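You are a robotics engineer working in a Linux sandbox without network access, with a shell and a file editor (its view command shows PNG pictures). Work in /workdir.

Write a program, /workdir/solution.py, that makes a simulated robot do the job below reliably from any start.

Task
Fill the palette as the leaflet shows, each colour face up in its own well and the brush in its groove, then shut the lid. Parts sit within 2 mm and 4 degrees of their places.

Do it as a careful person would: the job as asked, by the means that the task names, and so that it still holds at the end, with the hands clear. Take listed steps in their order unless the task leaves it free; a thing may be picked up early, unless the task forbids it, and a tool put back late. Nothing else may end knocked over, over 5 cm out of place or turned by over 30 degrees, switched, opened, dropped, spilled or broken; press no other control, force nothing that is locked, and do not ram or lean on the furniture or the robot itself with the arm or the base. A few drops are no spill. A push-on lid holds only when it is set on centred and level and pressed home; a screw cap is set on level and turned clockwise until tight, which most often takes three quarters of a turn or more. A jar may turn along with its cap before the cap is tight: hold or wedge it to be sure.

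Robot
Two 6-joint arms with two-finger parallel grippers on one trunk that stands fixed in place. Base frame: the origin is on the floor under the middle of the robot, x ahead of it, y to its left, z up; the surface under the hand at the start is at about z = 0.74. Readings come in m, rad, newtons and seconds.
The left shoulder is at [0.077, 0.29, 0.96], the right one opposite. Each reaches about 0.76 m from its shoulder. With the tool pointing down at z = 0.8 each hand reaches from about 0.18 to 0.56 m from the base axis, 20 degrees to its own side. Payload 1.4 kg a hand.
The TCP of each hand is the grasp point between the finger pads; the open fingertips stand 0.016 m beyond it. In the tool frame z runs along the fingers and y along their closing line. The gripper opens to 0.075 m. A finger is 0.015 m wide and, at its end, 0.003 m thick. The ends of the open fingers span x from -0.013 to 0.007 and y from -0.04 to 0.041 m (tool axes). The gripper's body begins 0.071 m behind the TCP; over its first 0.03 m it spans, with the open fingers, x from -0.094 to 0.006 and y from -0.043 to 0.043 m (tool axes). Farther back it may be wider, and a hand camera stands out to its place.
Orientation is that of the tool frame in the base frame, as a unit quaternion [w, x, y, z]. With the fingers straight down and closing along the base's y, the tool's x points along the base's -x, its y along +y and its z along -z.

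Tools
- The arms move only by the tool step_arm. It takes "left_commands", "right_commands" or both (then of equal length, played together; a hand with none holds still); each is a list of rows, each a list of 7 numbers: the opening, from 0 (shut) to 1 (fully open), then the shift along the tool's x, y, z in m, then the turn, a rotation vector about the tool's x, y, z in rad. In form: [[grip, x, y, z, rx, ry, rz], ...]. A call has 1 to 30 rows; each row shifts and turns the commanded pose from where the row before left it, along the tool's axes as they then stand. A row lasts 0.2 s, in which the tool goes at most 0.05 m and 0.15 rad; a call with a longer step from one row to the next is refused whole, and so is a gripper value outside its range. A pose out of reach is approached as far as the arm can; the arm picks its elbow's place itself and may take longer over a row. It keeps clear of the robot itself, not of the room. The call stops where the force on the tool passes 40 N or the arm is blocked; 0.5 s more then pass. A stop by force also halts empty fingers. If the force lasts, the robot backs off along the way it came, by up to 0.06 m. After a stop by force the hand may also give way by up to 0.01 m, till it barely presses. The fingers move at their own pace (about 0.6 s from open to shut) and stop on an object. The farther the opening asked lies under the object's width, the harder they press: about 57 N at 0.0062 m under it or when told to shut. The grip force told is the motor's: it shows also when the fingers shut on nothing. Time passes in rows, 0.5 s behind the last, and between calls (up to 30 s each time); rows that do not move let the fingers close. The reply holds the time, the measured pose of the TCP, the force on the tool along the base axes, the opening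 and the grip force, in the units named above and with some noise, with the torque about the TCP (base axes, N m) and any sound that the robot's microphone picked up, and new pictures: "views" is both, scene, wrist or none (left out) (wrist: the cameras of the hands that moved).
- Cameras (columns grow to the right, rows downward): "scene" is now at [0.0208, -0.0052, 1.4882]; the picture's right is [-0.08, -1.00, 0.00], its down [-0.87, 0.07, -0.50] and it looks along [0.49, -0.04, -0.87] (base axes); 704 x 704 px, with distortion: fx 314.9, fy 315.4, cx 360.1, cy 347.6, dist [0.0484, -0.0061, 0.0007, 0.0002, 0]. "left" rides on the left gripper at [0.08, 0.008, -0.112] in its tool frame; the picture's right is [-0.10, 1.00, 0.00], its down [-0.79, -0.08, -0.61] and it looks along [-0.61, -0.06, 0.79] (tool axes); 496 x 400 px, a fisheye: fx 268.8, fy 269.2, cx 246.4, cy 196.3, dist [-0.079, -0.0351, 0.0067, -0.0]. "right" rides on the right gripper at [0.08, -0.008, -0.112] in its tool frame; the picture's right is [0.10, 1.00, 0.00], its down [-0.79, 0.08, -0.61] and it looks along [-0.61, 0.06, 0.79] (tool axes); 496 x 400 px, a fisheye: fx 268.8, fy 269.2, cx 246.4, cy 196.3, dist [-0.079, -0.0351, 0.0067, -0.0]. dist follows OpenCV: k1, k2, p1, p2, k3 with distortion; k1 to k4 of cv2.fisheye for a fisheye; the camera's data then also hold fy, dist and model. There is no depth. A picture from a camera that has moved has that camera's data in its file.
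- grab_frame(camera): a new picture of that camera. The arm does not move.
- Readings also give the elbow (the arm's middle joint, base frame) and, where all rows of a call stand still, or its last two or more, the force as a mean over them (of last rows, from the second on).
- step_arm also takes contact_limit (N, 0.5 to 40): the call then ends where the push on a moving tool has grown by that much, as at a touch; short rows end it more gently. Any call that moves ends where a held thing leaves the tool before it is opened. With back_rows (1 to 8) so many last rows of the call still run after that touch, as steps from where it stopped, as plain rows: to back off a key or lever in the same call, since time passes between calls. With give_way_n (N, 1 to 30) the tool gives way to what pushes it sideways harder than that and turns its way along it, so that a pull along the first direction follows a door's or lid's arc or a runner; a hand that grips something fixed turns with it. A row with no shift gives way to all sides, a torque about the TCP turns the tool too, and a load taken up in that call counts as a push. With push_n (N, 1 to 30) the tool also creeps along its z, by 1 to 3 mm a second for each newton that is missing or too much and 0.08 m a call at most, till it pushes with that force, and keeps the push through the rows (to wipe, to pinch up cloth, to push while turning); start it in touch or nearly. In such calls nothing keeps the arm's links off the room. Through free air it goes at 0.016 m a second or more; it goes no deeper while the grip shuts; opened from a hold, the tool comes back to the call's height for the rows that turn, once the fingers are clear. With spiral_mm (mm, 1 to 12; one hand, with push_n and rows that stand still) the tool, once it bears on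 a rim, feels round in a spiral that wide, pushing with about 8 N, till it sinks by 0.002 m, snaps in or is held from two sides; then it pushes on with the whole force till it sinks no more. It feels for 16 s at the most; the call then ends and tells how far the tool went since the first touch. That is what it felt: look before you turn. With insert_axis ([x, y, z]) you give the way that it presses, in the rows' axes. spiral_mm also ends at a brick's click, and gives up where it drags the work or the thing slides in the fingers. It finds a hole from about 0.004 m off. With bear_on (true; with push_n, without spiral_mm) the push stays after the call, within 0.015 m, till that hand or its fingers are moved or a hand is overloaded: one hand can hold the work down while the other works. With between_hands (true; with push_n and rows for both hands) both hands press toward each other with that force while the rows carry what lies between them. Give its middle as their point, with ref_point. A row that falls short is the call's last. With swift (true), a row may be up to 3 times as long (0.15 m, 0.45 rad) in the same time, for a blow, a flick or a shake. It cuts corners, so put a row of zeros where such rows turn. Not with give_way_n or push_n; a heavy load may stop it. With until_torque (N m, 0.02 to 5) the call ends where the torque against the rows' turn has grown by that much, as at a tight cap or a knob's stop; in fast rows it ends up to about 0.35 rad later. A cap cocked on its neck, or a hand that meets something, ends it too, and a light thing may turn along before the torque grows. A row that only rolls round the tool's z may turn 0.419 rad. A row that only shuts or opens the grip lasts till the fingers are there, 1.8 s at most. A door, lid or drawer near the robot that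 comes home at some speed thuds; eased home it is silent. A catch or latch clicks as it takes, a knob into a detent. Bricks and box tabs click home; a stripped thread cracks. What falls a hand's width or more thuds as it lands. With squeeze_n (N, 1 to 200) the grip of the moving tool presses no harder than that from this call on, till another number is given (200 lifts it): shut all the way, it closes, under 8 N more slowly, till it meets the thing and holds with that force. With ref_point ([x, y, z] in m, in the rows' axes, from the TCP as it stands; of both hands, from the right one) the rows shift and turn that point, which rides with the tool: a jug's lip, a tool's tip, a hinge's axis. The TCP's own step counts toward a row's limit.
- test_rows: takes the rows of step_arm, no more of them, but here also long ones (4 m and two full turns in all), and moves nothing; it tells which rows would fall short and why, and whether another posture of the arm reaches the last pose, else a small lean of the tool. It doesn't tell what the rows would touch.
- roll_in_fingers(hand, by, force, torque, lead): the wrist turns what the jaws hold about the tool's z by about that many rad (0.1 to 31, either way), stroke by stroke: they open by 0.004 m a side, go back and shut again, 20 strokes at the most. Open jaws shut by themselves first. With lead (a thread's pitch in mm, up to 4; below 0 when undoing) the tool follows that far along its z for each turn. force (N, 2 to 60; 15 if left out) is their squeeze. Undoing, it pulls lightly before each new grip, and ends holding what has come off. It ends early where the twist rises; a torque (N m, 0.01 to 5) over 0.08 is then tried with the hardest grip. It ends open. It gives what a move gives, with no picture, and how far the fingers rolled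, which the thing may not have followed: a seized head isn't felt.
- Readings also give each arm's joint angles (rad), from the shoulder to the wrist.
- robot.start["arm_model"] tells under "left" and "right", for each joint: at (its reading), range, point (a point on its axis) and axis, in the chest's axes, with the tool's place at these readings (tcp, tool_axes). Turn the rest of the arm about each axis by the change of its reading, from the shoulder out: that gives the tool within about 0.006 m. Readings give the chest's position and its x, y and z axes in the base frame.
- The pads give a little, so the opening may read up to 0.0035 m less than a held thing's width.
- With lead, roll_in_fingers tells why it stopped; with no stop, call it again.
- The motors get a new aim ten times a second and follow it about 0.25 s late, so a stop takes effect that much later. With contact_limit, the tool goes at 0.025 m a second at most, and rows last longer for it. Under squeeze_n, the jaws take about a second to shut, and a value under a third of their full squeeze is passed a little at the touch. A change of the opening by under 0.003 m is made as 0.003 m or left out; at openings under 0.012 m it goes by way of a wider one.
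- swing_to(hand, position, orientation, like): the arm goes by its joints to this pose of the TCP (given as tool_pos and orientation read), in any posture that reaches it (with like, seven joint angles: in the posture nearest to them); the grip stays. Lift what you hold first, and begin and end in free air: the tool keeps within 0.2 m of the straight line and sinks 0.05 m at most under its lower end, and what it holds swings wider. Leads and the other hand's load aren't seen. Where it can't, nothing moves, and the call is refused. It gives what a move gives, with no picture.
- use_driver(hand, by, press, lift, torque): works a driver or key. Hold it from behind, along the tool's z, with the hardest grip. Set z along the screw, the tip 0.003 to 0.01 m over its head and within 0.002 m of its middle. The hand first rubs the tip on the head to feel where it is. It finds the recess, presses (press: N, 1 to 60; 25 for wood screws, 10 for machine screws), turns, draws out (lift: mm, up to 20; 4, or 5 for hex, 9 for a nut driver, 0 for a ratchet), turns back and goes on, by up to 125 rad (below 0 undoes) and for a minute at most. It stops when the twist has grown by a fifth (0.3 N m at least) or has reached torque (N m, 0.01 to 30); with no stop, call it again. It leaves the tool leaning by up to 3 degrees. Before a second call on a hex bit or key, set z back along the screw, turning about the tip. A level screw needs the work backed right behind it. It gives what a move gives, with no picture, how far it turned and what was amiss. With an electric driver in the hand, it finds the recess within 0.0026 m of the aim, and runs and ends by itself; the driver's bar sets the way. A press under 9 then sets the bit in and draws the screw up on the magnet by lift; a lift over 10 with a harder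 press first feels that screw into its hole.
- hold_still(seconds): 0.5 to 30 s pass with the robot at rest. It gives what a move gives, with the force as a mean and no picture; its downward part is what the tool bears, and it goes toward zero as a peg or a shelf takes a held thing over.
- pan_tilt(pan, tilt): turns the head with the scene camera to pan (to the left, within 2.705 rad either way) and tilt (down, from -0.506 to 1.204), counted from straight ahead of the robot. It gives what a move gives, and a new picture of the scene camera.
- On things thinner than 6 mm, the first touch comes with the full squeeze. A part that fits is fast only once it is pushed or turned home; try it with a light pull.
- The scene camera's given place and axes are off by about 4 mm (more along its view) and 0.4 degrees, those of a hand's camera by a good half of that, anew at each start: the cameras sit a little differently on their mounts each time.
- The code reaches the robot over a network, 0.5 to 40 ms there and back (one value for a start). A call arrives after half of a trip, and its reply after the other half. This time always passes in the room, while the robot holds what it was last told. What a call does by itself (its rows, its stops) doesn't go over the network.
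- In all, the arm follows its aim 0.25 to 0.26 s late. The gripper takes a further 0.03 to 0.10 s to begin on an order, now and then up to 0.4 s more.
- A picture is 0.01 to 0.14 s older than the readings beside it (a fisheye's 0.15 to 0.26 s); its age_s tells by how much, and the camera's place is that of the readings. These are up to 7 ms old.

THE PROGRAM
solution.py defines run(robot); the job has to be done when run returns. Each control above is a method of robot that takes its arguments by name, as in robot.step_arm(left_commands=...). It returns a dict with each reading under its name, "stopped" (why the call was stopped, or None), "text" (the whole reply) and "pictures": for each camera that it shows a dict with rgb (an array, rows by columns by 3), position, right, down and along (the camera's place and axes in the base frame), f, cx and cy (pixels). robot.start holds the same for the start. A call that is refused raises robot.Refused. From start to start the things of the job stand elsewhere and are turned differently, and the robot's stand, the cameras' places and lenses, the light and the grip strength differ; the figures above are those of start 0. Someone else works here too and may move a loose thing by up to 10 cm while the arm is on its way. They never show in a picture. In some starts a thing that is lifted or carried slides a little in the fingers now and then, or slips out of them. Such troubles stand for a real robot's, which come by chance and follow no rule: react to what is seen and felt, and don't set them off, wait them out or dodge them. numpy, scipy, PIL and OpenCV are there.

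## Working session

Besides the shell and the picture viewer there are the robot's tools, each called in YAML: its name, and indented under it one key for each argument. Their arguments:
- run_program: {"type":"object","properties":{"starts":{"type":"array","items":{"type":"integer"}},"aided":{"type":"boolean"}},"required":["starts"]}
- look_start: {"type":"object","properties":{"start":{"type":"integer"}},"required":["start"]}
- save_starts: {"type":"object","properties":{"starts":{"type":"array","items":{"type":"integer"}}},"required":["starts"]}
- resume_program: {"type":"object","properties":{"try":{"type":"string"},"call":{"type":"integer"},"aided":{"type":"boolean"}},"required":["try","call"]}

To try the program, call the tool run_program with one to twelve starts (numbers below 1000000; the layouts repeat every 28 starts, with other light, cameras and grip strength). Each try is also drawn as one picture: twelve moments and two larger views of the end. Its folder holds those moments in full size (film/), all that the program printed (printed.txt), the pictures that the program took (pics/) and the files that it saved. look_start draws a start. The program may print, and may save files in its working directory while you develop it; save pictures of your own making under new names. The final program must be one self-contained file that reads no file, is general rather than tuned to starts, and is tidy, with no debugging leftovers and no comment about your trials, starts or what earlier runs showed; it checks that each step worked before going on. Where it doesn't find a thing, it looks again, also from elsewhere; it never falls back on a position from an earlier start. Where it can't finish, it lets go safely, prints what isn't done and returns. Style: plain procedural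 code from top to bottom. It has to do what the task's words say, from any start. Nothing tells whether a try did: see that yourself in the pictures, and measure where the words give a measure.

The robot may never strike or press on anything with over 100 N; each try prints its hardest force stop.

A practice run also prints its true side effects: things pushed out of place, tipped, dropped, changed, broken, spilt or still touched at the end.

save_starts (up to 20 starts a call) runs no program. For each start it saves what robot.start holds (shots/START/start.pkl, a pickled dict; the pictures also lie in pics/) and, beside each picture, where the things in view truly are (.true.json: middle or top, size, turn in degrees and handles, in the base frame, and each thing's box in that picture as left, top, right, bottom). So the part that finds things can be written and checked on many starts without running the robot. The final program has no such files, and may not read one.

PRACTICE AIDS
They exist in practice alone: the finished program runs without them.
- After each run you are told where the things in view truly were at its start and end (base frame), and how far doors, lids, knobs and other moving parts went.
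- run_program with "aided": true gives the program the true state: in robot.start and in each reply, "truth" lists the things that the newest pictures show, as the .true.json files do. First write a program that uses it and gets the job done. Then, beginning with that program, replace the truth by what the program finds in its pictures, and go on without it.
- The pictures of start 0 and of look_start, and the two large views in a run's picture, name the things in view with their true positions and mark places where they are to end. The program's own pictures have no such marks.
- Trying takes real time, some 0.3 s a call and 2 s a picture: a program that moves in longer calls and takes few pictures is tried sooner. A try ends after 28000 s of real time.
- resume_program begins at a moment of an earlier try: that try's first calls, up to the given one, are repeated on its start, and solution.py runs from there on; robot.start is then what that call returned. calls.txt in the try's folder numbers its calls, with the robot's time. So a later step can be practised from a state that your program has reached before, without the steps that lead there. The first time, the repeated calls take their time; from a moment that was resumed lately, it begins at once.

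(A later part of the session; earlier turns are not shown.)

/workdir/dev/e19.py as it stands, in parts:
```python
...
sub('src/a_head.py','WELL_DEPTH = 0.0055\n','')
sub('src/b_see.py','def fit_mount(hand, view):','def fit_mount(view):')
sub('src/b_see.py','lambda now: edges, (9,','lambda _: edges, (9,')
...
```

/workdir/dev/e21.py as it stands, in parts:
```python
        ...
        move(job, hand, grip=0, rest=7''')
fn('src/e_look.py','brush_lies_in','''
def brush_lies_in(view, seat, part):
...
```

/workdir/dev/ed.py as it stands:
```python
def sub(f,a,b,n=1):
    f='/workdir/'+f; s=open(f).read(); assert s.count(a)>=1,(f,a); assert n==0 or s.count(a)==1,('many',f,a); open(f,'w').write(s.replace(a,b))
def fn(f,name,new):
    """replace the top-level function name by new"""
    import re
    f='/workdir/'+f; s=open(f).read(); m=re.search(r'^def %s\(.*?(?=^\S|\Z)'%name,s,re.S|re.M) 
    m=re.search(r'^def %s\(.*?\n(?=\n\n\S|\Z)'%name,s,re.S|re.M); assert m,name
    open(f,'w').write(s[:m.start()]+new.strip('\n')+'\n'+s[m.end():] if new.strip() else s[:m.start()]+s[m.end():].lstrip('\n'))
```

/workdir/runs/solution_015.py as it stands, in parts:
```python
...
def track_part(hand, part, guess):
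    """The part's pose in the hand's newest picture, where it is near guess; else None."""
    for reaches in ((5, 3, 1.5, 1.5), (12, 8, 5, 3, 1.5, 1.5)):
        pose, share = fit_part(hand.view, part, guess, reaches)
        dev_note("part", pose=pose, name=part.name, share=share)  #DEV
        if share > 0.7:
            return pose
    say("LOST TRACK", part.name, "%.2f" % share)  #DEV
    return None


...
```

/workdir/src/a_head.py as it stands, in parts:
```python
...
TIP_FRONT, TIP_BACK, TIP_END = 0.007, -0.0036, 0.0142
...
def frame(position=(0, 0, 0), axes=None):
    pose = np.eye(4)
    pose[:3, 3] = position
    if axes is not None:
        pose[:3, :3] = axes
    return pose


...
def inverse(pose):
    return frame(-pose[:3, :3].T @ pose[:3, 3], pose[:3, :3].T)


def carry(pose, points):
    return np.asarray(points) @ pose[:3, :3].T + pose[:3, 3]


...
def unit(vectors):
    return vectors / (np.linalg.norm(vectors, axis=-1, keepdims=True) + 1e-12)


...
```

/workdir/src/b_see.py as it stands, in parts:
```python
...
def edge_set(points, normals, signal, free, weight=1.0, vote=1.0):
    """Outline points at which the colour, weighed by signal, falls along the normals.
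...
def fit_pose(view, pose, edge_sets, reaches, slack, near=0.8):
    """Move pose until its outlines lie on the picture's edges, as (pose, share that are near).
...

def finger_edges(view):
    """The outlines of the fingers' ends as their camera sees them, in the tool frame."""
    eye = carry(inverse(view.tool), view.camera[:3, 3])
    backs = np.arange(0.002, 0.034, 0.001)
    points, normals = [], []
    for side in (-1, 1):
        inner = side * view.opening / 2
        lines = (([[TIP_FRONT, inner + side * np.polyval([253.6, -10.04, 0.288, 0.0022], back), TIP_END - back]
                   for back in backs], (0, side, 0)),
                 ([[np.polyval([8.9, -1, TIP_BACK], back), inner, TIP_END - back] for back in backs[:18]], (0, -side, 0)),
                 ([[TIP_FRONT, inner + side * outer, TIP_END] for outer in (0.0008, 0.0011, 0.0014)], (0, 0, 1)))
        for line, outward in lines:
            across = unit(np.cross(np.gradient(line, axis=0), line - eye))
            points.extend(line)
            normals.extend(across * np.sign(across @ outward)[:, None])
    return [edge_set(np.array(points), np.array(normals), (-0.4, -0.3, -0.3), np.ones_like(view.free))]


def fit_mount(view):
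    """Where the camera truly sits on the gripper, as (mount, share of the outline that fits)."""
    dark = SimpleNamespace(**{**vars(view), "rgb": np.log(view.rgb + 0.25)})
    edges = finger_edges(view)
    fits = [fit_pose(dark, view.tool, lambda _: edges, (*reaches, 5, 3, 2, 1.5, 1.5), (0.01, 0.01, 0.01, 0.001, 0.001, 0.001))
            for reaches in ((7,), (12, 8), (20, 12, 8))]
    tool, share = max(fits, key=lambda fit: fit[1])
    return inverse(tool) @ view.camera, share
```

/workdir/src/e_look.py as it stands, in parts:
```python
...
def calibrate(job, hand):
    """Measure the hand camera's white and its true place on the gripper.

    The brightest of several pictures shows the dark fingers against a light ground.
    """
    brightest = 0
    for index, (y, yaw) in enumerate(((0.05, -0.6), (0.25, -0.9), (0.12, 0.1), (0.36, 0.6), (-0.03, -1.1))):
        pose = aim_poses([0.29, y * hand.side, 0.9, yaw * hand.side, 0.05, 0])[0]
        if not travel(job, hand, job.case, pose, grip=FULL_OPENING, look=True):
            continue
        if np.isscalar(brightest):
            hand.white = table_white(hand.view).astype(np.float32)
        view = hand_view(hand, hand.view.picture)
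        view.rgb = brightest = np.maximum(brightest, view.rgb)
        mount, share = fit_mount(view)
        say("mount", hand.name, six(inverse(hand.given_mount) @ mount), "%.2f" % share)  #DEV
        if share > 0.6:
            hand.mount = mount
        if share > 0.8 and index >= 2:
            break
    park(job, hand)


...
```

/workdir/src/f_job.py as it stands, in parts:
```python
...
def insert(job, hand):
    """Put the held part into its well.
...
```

View /workdir/view/a.png

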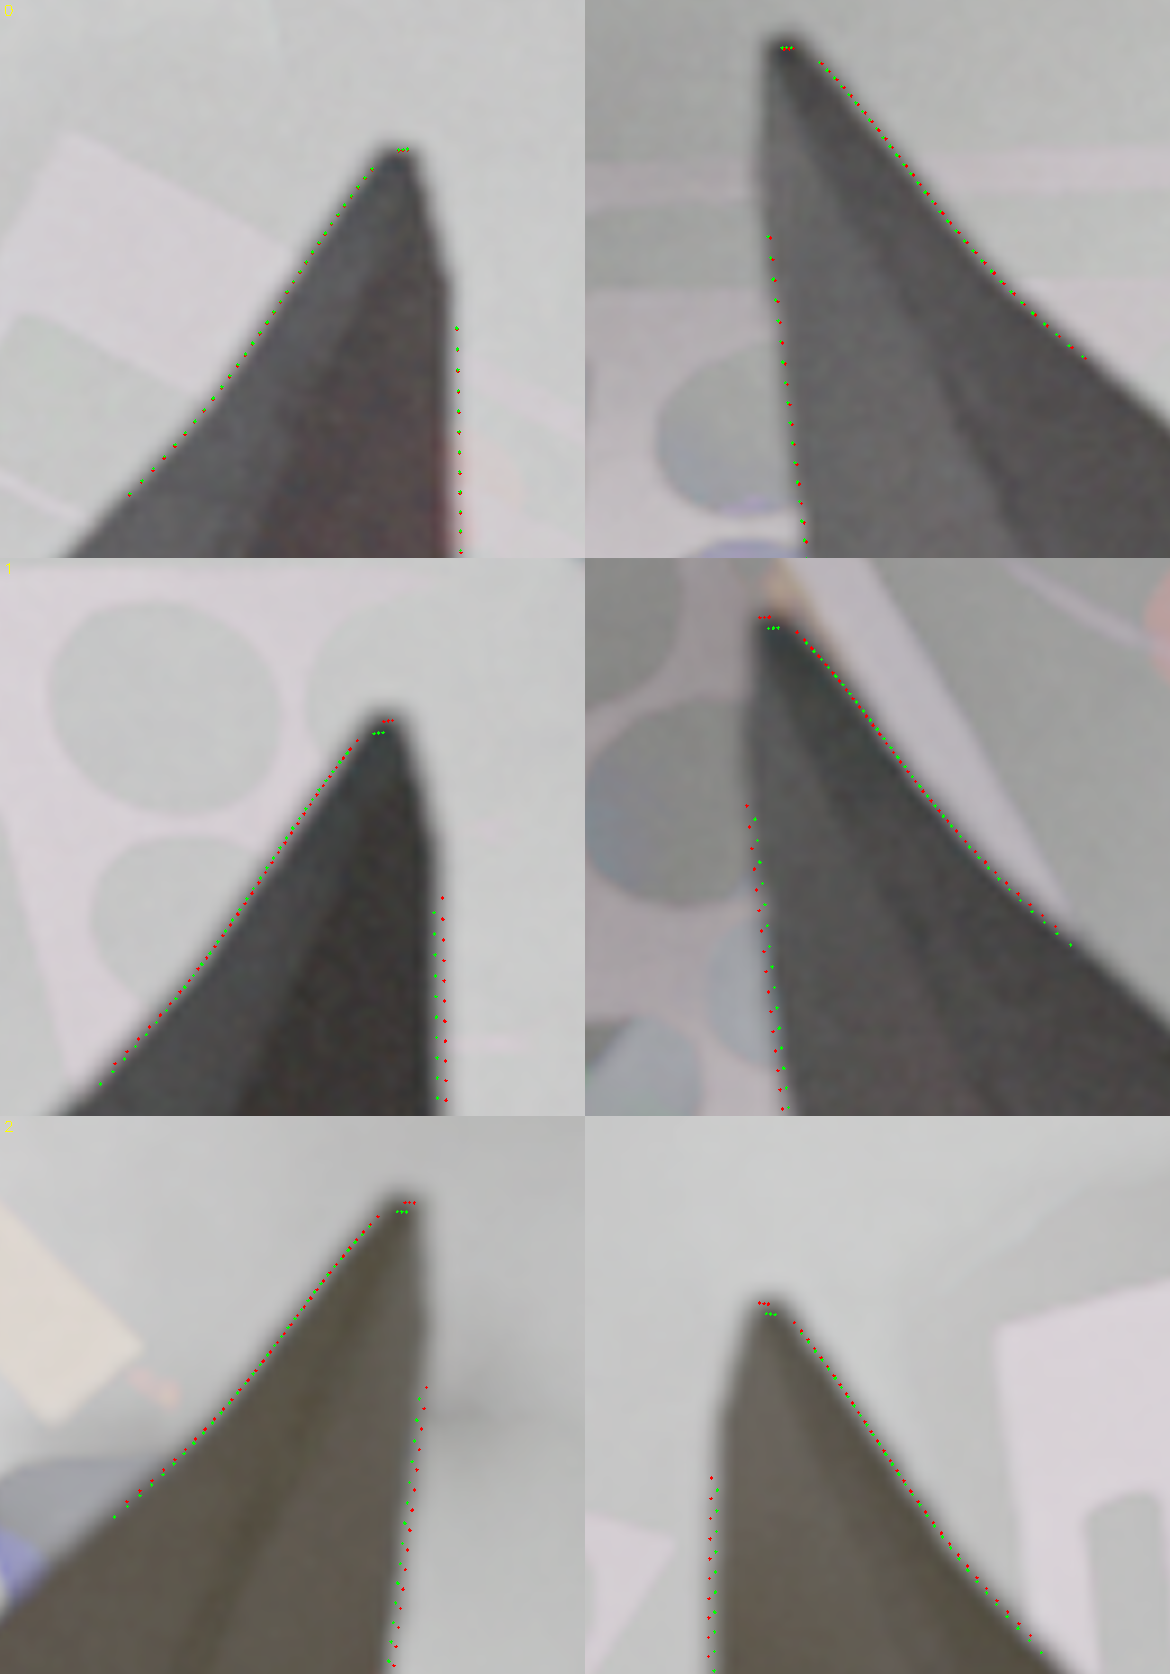

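```bash
cd /workdir; python - <<'E'
import sys; sys.path.insert(0,'dev')
from ed import *
fn('src/b_see.py','finger_edges','''def finger_edges(view):
    """The outlines of the fingers' ends as their camera sees them, in the tool frame."""
    eye = carry(inverse(view.tool), view.camera[:3, 3])
    backs = np.arange(0.002, 0.034, 0.001)
    thickness = np.polyval([253.6, -10.04, 0.288, 0.0022], backs)
    rear = np.polyval([8.9, -1, TIP_BACK], backs[:18])
    sets = []
    for side in (-1, 1):
        inner = side * view.opening / 2
        for line, outward, weight in (
                ((TIP_FRONT, inner + side * thickness, TIP_END - backs), (0, side, 0), 0.5),
                ((rear, inner, TIP_END - backs[:18]), (0, -side, 0), 1),
                ((TIP_FRONT, inner + side * np.array([0.0008, 0.0011, 0.0014]), TIP_END), (0, 0, 1), 4)):
            points = np.stack(np.broadcast_arrays(*line), 1)
            normals = unit(np.cross(np.gradient(points, axis=0), points - eye))
            normals *= np.sign(normals @ outward)[:, None]
            sets.append(edge_set(points, normals, (-0.4, -0.3, -0.3), np.ones_like(view.free), weight))
    return sets
''')
E
python dev/t_mount4.py
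```

```text
244
new share pct [0.71 0.75 0.89 0.97 0.99] old [0.78 0.81 0.86 0.93 0.97]
diff mean [ 0.08 -0.03  0.11] median [0.08 0.   0.03] sd [0.1  0.55 0.4 ]
offset sd [1.68 1.67 2.78] max [4.9 4.  8.6]
042_start40 left [ 3.21  4.52 -3.4 ] 0.78  ->  [ 2.4 -4.3 -3.3] 0.85 [ 2.6 -3.8 -4.2] 0.99 [ 2.6 -3.8 -4.1] 0.99 [ 2.6 -3.9 -4.1] 1.00 [ 2.5 -3.9 -3.9] 1.00
024_start114 left [ 1.12 -0.81 -0.65] 0.81  ->  [ 1.5 -1.   0.4] 0.56 [ 1.3 -1.1  1.2] 0.66 [ 1.3 -1.1  1.2] 0.68 [ 1.3 -1.   1.1] 0.72
035_start227 right [-1.29  0.41 -5.17] 0.93  ->  [-1.1  0.3 -3.9] 0.89 [-1.3  0.3 -3.8] 0.96 [-1.3  0.3 -3.6] 0.87
025_start140 left [ 0.53 -1.68 -1.73] 0.82  ->  [ 0.8 -2.3  0.2] 0.59 [ 0.9 -2.2 -0.1] 0.68 [ 0.8 -2.3  0.1] 0.71 [ 0.9 -1.9 -0.2] 0.75
041_start30 left [ 2.83 -0.07 -3.63] 0.85  ->  [ 3.3 -0.3 -2.6] 0.60 [ 3.1 -0.4 -2. ] 0.69 [ 3.1 -0.4 -2. ] 0.67 [ 3.2 -0.2 -2.3] 0.71
040_start11 left [ 1.76 -1.25 -4.08] 0.84  ->  [ 1.7 -1.3 -4.1] 0.91 [ 1.9 -1.5 -2.8] 0.86 [ 1.9 -1.4 -2.9] 0.97
023_start11 left [ 1.73 -1.28 -4.03] 0.85  ->  [ 1.7 -1.2 -4. ] 0.92 [ 1.9 -1.5 -2.8] 0.90 [ 1.9 -1.5 -2.8] 0.95
035_start235 left [-1.12  0.48 -2.17] 0.85  ->  [-1.   0.3 -1.1] 0.83 [-0.9  0.3 -0.9] 0.76 [-0.9  0.3 -1. ] 0.90
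025_start146 right [ 0.79  0.5  -4.63] 0.9  ->  [ 0.7  0.4 -3.9] 1.00 [ 0.6  0.3 -3.4] 0.97 [ 0.6  0.4 -3.6] 0.88
035_start226 left [-1.14 -1.72  0.53] 0.86  ->  [-0.9 -2.   1.7] 0.68 [-0.9 -2.   1.7] 0.83 [-1.  -1.9  1.8] 0.84 [-0.9 -1.9  1.6] 0.89
022_start53 right [0.16 0.14 1.48] 0.96  ->  [0.1 0.4 1. ] 0.92 [ 0.3 -0.2  2.5] 0.98 [ 0.3 -0.2  2.5] 0.98
020_start53 right [0.16 0.18 1.45] 0.95  ->  [0.1 0.5 0.8] 0.90 [ 0.3 -0.2  2.4] 0.95 [ 0.3 -0.2  2.4] 0.98
021_start53 right [0.17 0.14 1.49] 0.98  ->  [0.1 0.5 0.8] 0.91 [ 0.4 -0.1  2.3] 0.97 [ 0.3 -0.2  2.4] 0.98
027_start159 left [ 0.86 -0.07 -1.3 ] 0.93  ->  [ 1.1 -0.2 -0.5] 0.74 [ 1.2 -0.1 -0.6] 0.90 [ 1.1 -0.1 -0.5] 0.92
041_start30 left [ 2.83 -0.07 -3.63] 0.85  ->  [ 3.3 -0.3 -2.6] 0.60 [ 3.1 -0.4 -2. ] 0.69 [ 3.1 -0.4 -2. ] 0.67 [ 3.2 -0.2 -2.3] 0.71
024_start114 left [ 1.12 -0.81 -0.65] 0.81  ->  [ 1.5 -1.   0.4] 0.56 [ 1.3 -1.1  1.2] 0.66 [ 1.3 -1.1  1.2] 0.68 [ 1.3 -1.   1.1] 0.72
025_start140 left [ 0.53 -1.68 -1.73] 0.82  ->  [ 0.8 -2.3  0.2] 0.59 [ 0.9 -2.2 -0.1] 0.68 [ 0.8 -2.3  0.1] 0.71 [ 0.9 -1.9 -0.2] 0.75
024_start124 left [ 0.17 -2.5  -0.82] 0.9  ->  [ 0.3 -2.6 -0.6] 0.56 [ 0.3 -2.6 -0.4] 0.71 [ 0.3 -2.6 -0.4] 0.76
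041_start237 left [-3.28 -0.94  0.32] 0.91  ->  [-2.9 -1.   0.9] 0.79 [-3.  -1.   1.1] 0.80 [-3.  -0.8  1.1] 0.80
042_start237 left [-3.3  -0.97  0.39] 0.94  ->  [-2.9 -1.   1. ] 0.77 [-3. -1.  1.] 0.79 [-3.  -0.8  1. ] 0.80
```

```bash
cd /workdir; python - <<'E'
import sys; sys.path.insert(0,'dev')
from ed import *
fn('src/b_see.py','fit_mount','''def fit_mount(view):
    """Where the camera truly sits on the gripper, as (mount, share of the outline that fits)."""
    dark = SimpleNamespace(**{**vars(view), "rgb": np.log(view.rgb + 0.25)})
    edges, slack = finger_edges(view), (0.01, 0.01, 0.01, 0.001, 0.001, 0.001)
    fits = [fit_pose(dark, view.tool, lambda _: edges, (*first, 5, 3, 2, 1.5, 1.5), slack, near=1.2)
            for first in ((7,), (12, 8), (20, 12, 8))]
    tool, share = max(fits, key=lambda fit: fit[1])
    return inverse(tool) @ view.camera, share
''')
sub('src/e_look.py','''        if share > 0.6:
            hand.mount = mount
        if share > 0.8 and index >= 2:''','''        if share > 0.7:
            hand.mount = mount
        if share > 0.9 and index >= 2:''')
E
python dev/t_mount4.py | cut -c1-190; python dev/show.py 042_start40 "[17,18,20,21,45,46,47,48]" 1; cat src/d_move.py
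```

```text
244
new share pct [0.88 0.92 0.97 1.   1.  ] old [0.78 0.81 0.86 0.93 0.97]
diff mean [ 0.08 -0.03  0.11] median [0.08 0.   0.03] sd [0.1  0.55 0.4 ]
offset sd [1.68 1.67 2.78] max [4.9 4.  8.6]
042_start40 left [ 3.21  4.52 -3.4 ] 0.78  ->  [ 2.4 -4.3 -3.3] 0.87 [ 2.6 -3.8 -4.2] 1.00 [ 2.6 -3.8 -4.1] 1.00 [ 2.6 -3.9 -4.1] 1.00 [ 2.5 -3.9 -3.9] 1.00
024_start114 left [ 1.12 -0.81 -0.65] 0.81  ->  [ 1.5 -1.   0.4] 0.75 [ 1.3 -1.1  1.2] 0.83 [ 1.3 -1.1  1.2] 0.87 [ 1.3 -1.   1.2] 0.88
035_start227 right [-1.29  0.41 -5.17] 0.93  ->  [-1.1  0.3 -3.9] 0.92 [-1.3  0.3 -3.8] 1.00 [-1.3  0.3 -3.6] 1.00
025_start140 left [ 0.53 -1.68 -1.73] 0.82  ->  [ 0.8 -2.3  0.2] 0.91 [ 0.9 -2.3 -0. ] 0.97 [ 0.8 -2.3  0.1] 0.97 [ 0.9 -1.9 -0.3] 0.92
041_start30 left [ 2.83 -0.07 -3.63] 0.85  ->  [ 3.3 -0.3 -2.6] 0.92 [ 3.1 -0.4 -2. ] 0.98 [ 3.1 -0.4 -2. ] 0.98 [ 3.2 -0.2 -2.3] 1.00
023_start11 left [ 1.73 -1.28 -4.03] 0.85  ->  [ 1.7 -1.3 -3.9] 1.00 [ 1.9 -1.5 -2.8] 1.00 [ 1.9 -1.5 -2.8] 1.00
035_start235 left [-1.12  0.48 -2.17] 0.85  ->  [-1.   0.3 -1.1] 1.00 [-0.9  0.3 -0.9] 1.00 [-0.9  0.3 -1. ] 1.00
040_start11 left [ 1.76 -1.25 -4.08] 0.84  ->  [ 1.7 -1.3 -4.1] 0.98 [ 1.9 -1.5 -2.8] 1.00 [ 1.9 -1.4 -2.9] 1.00
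035_start226 left [-1.14 -1.72  0.53] 0.86  ->  [-0.9 -2.   1.7] 0.83 [-0.9 -2.   1.7] 0.95 [-1.  -1.9  1.8] 0.94 [-0.9 -1.8  1.6] 1.00
025_start146 right [ 0.79  0.5  -4.63] 0.9  ->  [ 0.7  0.4 -3.9] 1.00 [ 0.6  0.3 -3.4] 1.00 [ 0.6  0.4 -3.6] 1.00
022_start53 right [0.16 0.14 1.48] 0.96  ->  [0.1 0.4 1. ] 0.96 [ 0.3 -0.2  2.5] 1.00 [ 0.3 -0.2  2.5] 1.00
020_start53 right [0.16 0.18 1.45] 0.95  ->  [0.1 0.5 0.8] 0.94 [ 0.3 -0.2  2.4] 1.00 [ 0.3 -0.2  2.4] 1.00
021_start53 right [0.17 0.14 1.49] 0.98  ->  [0.1 0.5 0.8] 0.97 [ 0.4 -0.1  2.3] 1.00 [ 0.3 -0.2  2.4] 1.00
025_start159 left [ 0.86 -0.08 -1.35] 0.91  ->  [ 1.2 -0.2 -0.5] 0.86 [ 1.2 -0.1 -0.6] 1.00 [ 1.2 -0.1 -0.5] 1.00
024_start114 left [ 1.12 -0.81 -0.65] 0.81  ->  [ 1.5 -1.   0.4] 0.75 [ 1.3 -1.1  1.2] 0.83 [ 1.3 -1.1  1.2] 0.87 [ 1.3 -1.   1.2] 0.88
026_start170 left [2.16 2.14 0.46] 0.87  ->  [2.3 2.  0.7] 0.87 [2.3 2.  0.6] 0.94 [2.3 2.1 0.5] 0.91
025_start140 left [ 0.53 -1.68 -1.73] 0.82  ->  [ 0.8 -2.3  0.2] 0.91 [ 0.9 -2.3 -0. ] 0.97 [ 0.8 -2.3  0.1] 0.97 [ 0.9 -1.9 -0.3] 0.92
030_start206 left [ 0.26 -0.19 -4.74] 0.8  ->  [ 0.3 -0.3 -4.7] 0.87 [ 0.3 -0.3 -4.7] 0.90 [ 0.4  0.3 -5.5] 0.92
023_start22 left [-0.37 -0.69 -3.63] 0.91  ->  [-0.3 -0.6 -3.9] 0.86 [-0.3 -0.6 -4. ] 0.93 [-0.2 -0.7 -3.4] 0.94
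042_start237 left [-3.3  -0.97  0.39] 0.94  ->  [-2.9 -1.   1. ] 0.96 [-3.  -0.9  1. ] 0.96 [-3.  -0.8  1. ] 0.94
# ---------------------------------------------------------------- moving

def read_hand(hand, reply):
    w, x, y, z = reply[hand.name + "_orientation"]
    hand.reading = frame(reply[hand.name + "_tool_pos"], Rotation.from_quat([x, y, z, w]).as_matrix())
    hand.opening = reply[hand.name + "_opening"]
    hand.joints = list(reply[hand.name + "_joint angles"])
    hand.force = np.array(reply[hand.name + "_ft_force"])  #DEV


def new_hand(start, name, side):
    hand = SimpleNamespace(name=name, side=side, white=np.ones(3, np.float32),
                           shoulder=np.add(start["chest position"], [0.06, 0.3 * side, 0]),
                           grip=FULL_OPENING, sag=np.zeros(3), held=None, grasp=None, view=None, case=None, heard="")
    read_hand(hand, start)
    hand.command = hand.reading
    hand.mount = inverse(hand.reading) @ given_camera(start["pictures"][name])
    hand.given_mount = hand.mount; hand.dev_range = 0  #DEV
    return hand


def between(start, goal, pace):
    """Poses from start to goal, no farther apart than pace or than a row may turn."""
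    step = inverse(start) @ goal
    spin = Rotation.from_matrix(step[:3, :3]).as_rotvec()
    count = int(max(np.linalg.norm(step[:3, 3]) / pace, np.linalg.norm(spin) / 0.14)) + 1
    return [start @ frame(step[:3, 3] * i / count, turn(spin * i / count)) for i in range(1, count + 1)]


def move(job, hand, poses=(), grip=None, pace=0.03, rest=0, look=False, **options):
    """Lead the tool through these poses; gives the reason if it was stopped on the way."""
    hand.grip = hand.grip if grip is None else min(grip, FULL_OPENING)
    steps = []
    for goal in poses:
        for pose in between(hand.command, goal, pace):
            step = inverse(hand.command) @ pose
            # The robot reads four decimals, so the command is tracked with the same rounding.
            steps.append(np.r_[step[:3, 3], Rotation.from_matrix(step[:3, :3]).as_rotvec()].round(4))
            hand.command = hand.command @ frame(steps[-1][:3], turn(steps[-1][3:]))
    steps += [np.zeros(6)] * max(rest, 2 * look, not steps)
    rows = [[hand.grip / FULL_OPENING, *step.tolist()] for step in steps]
    stopped = None
    while rows and not stopped:
        batch, rows = rows[:30], rows[30:]
        views = {"views": "wrist"} if look and not rows else {}
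        try:
            reply = job.robot.step_arm(**{hand.name + "_commands": batch}, **views, **options)
        except job.robot.Refused:
            reply, stopped = {}, "refused"
            break
        read_hand(hand, reply)
        stopped = reply["stopped"] or ("out of reach" if "out of reach" in reply["text"] else None)
        hand.heard += " ".join(line for line in reply["text"].splitlines() if line.startswith("heard"))
        dev_call(hand, reply, options)  #DEV
    if stopped:
        hand.command = hand.reading
    if look:
        pictures = reply.get("pictures") or job.robot.grab_frame(camera=hand.name)["pictures"]
        hand.view = hand_view(hand, pictures[hand.name])
        dev_view(hand)  #DEV
    return stopped


def travel(job, hand, case, goal, watch=False, **options):
    """Go to the pose goal round the lid; tells whether the tool got there.

    With watch, the hand looks at the case on the last stretch, and stops if it has been moved.
    """
    points = hull_points(max(hand.opening, options.get("grip", 0)))
    if hand.held:
        points = np.vstack([points, carry(inverse(hand.grasp.tool), body_points(hand.held.shape))])
    route = find_route(hand, case, aim_of(hand, hand.command), aim_of(hand, goal), points)
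    if route is None:
        say("NO ROUTE", aim_of(hand, hand.command).round(3), aim_of(hand, goal).round(3))  #DEV
        return False
    dev_note("route", route=route)  #DEV
    pace = 0.022 if hand.held else 0.032
    aims = np.vstack([aims_between(a, b, pace) for a, b in zip(route, route[1:])])
    halts = [len(aims) - rows for rows in (6, 4, 2) if watch and len(aims) > rows + 1]
    *watched, last = np.split(aim_poses(aims), halts)
    for leg in watched:
        if move(job, hand, leg, pace=0.04, **{**options, "look": True}) or case_has_moved(job, hand):
            return False
    stopped = move(job, hand, last, pace=0.04, **options)
    hand.sag = hand.sag + strain_of(hand)
    return not stopped


def settle(job, hand, goal, slack, tries=10, in_air=False):
    """Bring the tool's reading within slack (sideways, up or down) of goal.

    The joints stick and then jump, so the command is nudged until they come to rest well.
    In free air this also shows how far the arm sags. Gives the reason if the arm was stopped.
    """
    position = hand.command[:3, 3] + 0.7 * (goal[:3, 3] - hand.reading[:3, 3])
    twist = Rotation.from_matrix(goal[:3, :3] @ hand.reading[:3, :3].T).as_rotvec()
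    axes = turn(twist * (np.linalg.norm(twist) > 0.012)) @ hand.command[:3, :3]
    position += (hand.command[:3, :3] - axes) @ TIP - (hand.reading[:3, :3] - goal[:3, :3]) @ TIP * 0.7
    strains = []
    SETTLE.append(0)  #DEV
    for _ in range(tries):
        stopped = move(job, hand, [frame(position, axes)], pace=0.01)
        strains.append(strain_of(hand))
        SETTLE[-1] += 1  #DEV
        if stopped or np.linalg.norm(strains[-1]) > 0.02:
            say("SETTLE STOP", stopped, strains[-1].round(3))  #DEV
            return stopped or "blocked"
        miss = carry(goal, TIP) - carry(hand.reading, TIP)
        if np.hypot(*miss[:2]) < slack[0] and abs(miss[2]) < slack[1]:
            break
        position = position + np.clip(0.6 * miss, -0.003, 0.003)
    if in_air:
        hand.sag = hand.sag + np.mean(strains, 0)
    return None


def strain_of(hand):
    """How far the command lies from where the soft arm has got to, beyond its sag in free air."""
    return hand.command[:3, 3] - hand.reading[:3, 3] - hand.sag


def relax(job, hand, share=0.5):
    """Take some strain out of the joints, so that they do not jump at the next touch."""
    move(job, hand, [shifted(hand.command, -share * strain_of(hand))])


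def touch_down(job, hand, shift, deepest, stalls=1):
    """Shift the tool, then lower it in small steps; tells whether something stopped it lightly."""
    if move(job, hand, [shifted(hand.command, shift)], pace=0.004):
        return False
    stalled = 0
    for _ in range(int(deepest / 0.003)):
        height = carry(hand.reading, TIP)[2]
        if move(job, hand, [shifted(hand.command, -0.003 * UP)], pace=0.002):
            return False
        sunk = height - carry(hand.reading, TIP)[2]
        if sunk > 0.002:
            hand.sag = hand.sag + strain_of(hand) * UP
        stalled = stalled + 1 if sunk < 0.0007 and strain_of(hand)[2] < -0.0035 else 0
        if stalled == stalls or strain_of(hand)[2] < -0.014:
            return True
    return False


def lowest_tip(hand, normal):
    """The point of the fingertips that lies farthest against normal."""
    tips = carry(hand.reading, box_points([0.0, TIP_FRONT], [-hand.opening / 2, hand.opening / 2], [TIP[2]]))
    return tips[np.argmin(tips @ normal)]


def sweep(job, hand, end, way):
    """Move the fingertips just over the case's face along way, up to end or till they are held back.

    The joints stick and jump, so they go in small steps, and slowly while their height is wrong.
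    """
    case = hand.case.pose
    axes, goal = case[:3, :3], carry(end, TIP)
    hand.dev_seq = []  #DEV
    for _ in range(24):
        off = carry(inverse(case) @ hand.reading, TIP) - goal
        off[2] = carry(inverse(case), lowest_tip(hand, axes[:, 2]))[2] - PUSH_HEIGHT
        pull = strain_of(hand) @ axes
        hand.dev_seq.append("(%.1f %.1f %.1f|%.0f %.0f %.0f)" % (*np.array([off, pull]).dot(np.c_[way, np.cross(UP, way), UP]).ravel() * 1000,))  #DEV
        if off @ way > 0 or (off + pull) @ way > 0.007:
            break
        step = np.clip(pull - 0.7 * off, -0.007, 0.007) - pull
        step += ((0.002 if abs(off[2]) < 0.0018 else 0.0006) - step @ way) * way
        if move(job, hand, [shifted(hand.command, axes @ step)]):
            break
    move(job, hand, [shifted(hand.command, -(0.004 + strain_of(hand) @ axes @ way) * axes @ way)])


def back_off(job, hand, case, **options):
    """Rise from the work to carrying height: first straight up, then where there is most room."""
    move(job, hand, [shifted(hand.command, 0.015 * UP - strain_of(hand))], pace=0.008)
    move(job, hand, [stand_off(hand, case, hand.command, hand.opening, CARRY_HEIGHT - 0.015)], pace=0.008, **options)


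def restate_command(job, hand):
    """Give the robot the commanded pose outright: rows are relative, and after a stop it is known only roughly."""
    x, y, z, w = Rotation.from_matrix(hand.command[:3, :3]).as_quat().tolist()
    try:
        read_hand(hand, job.robot.swing_to(hand=hand.name, position=hand.command[:3, 3].tolist(),
                                           orientation=[w, x, y, z], like=hand.joints))
    except job.robot.Refused:
        say("RESTATE REFUSED")  #DEV
        move(job, hand)


def park(job, hand):
    """Put the hand high and aside, out of the head camera's way."""
    aim = np.array([0.25, 0.45 * hand.side, 0.93, 0.5 * hand.side, 0, 0])

    def parked():
        return np.linalg.norm((aim - aim_of(hand, hand.command)) * AIM_SCALE) < 0.01

    if parked():
        return
    now = aim_of(hand, hand.command)
    if now[2] > OVER_THE_LID and not job.case:
        move(job, hand, aim_poses(aims_between(now, aim, 0.03)))
    elif job.case and not travel(job, hand, job.case, aim_poses(aim)[0]):
        move(job, hand, [stand_off(hand, job.case, hand.command, hand.opening, 0.01)], pace=0.008)
        travel(job, hand, job.case, aim_poses(aim)[0])
    if parked():
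        dev_before = hand.reading, hand.joints  #DEV
        restate_command(job, hand)
        say("restated", six(inverse(dev_before[0]) @ hand.reading), "joints %.3f" % abs(np.subtract(hand.joints, dev_before[1])).max())  #DEV
```

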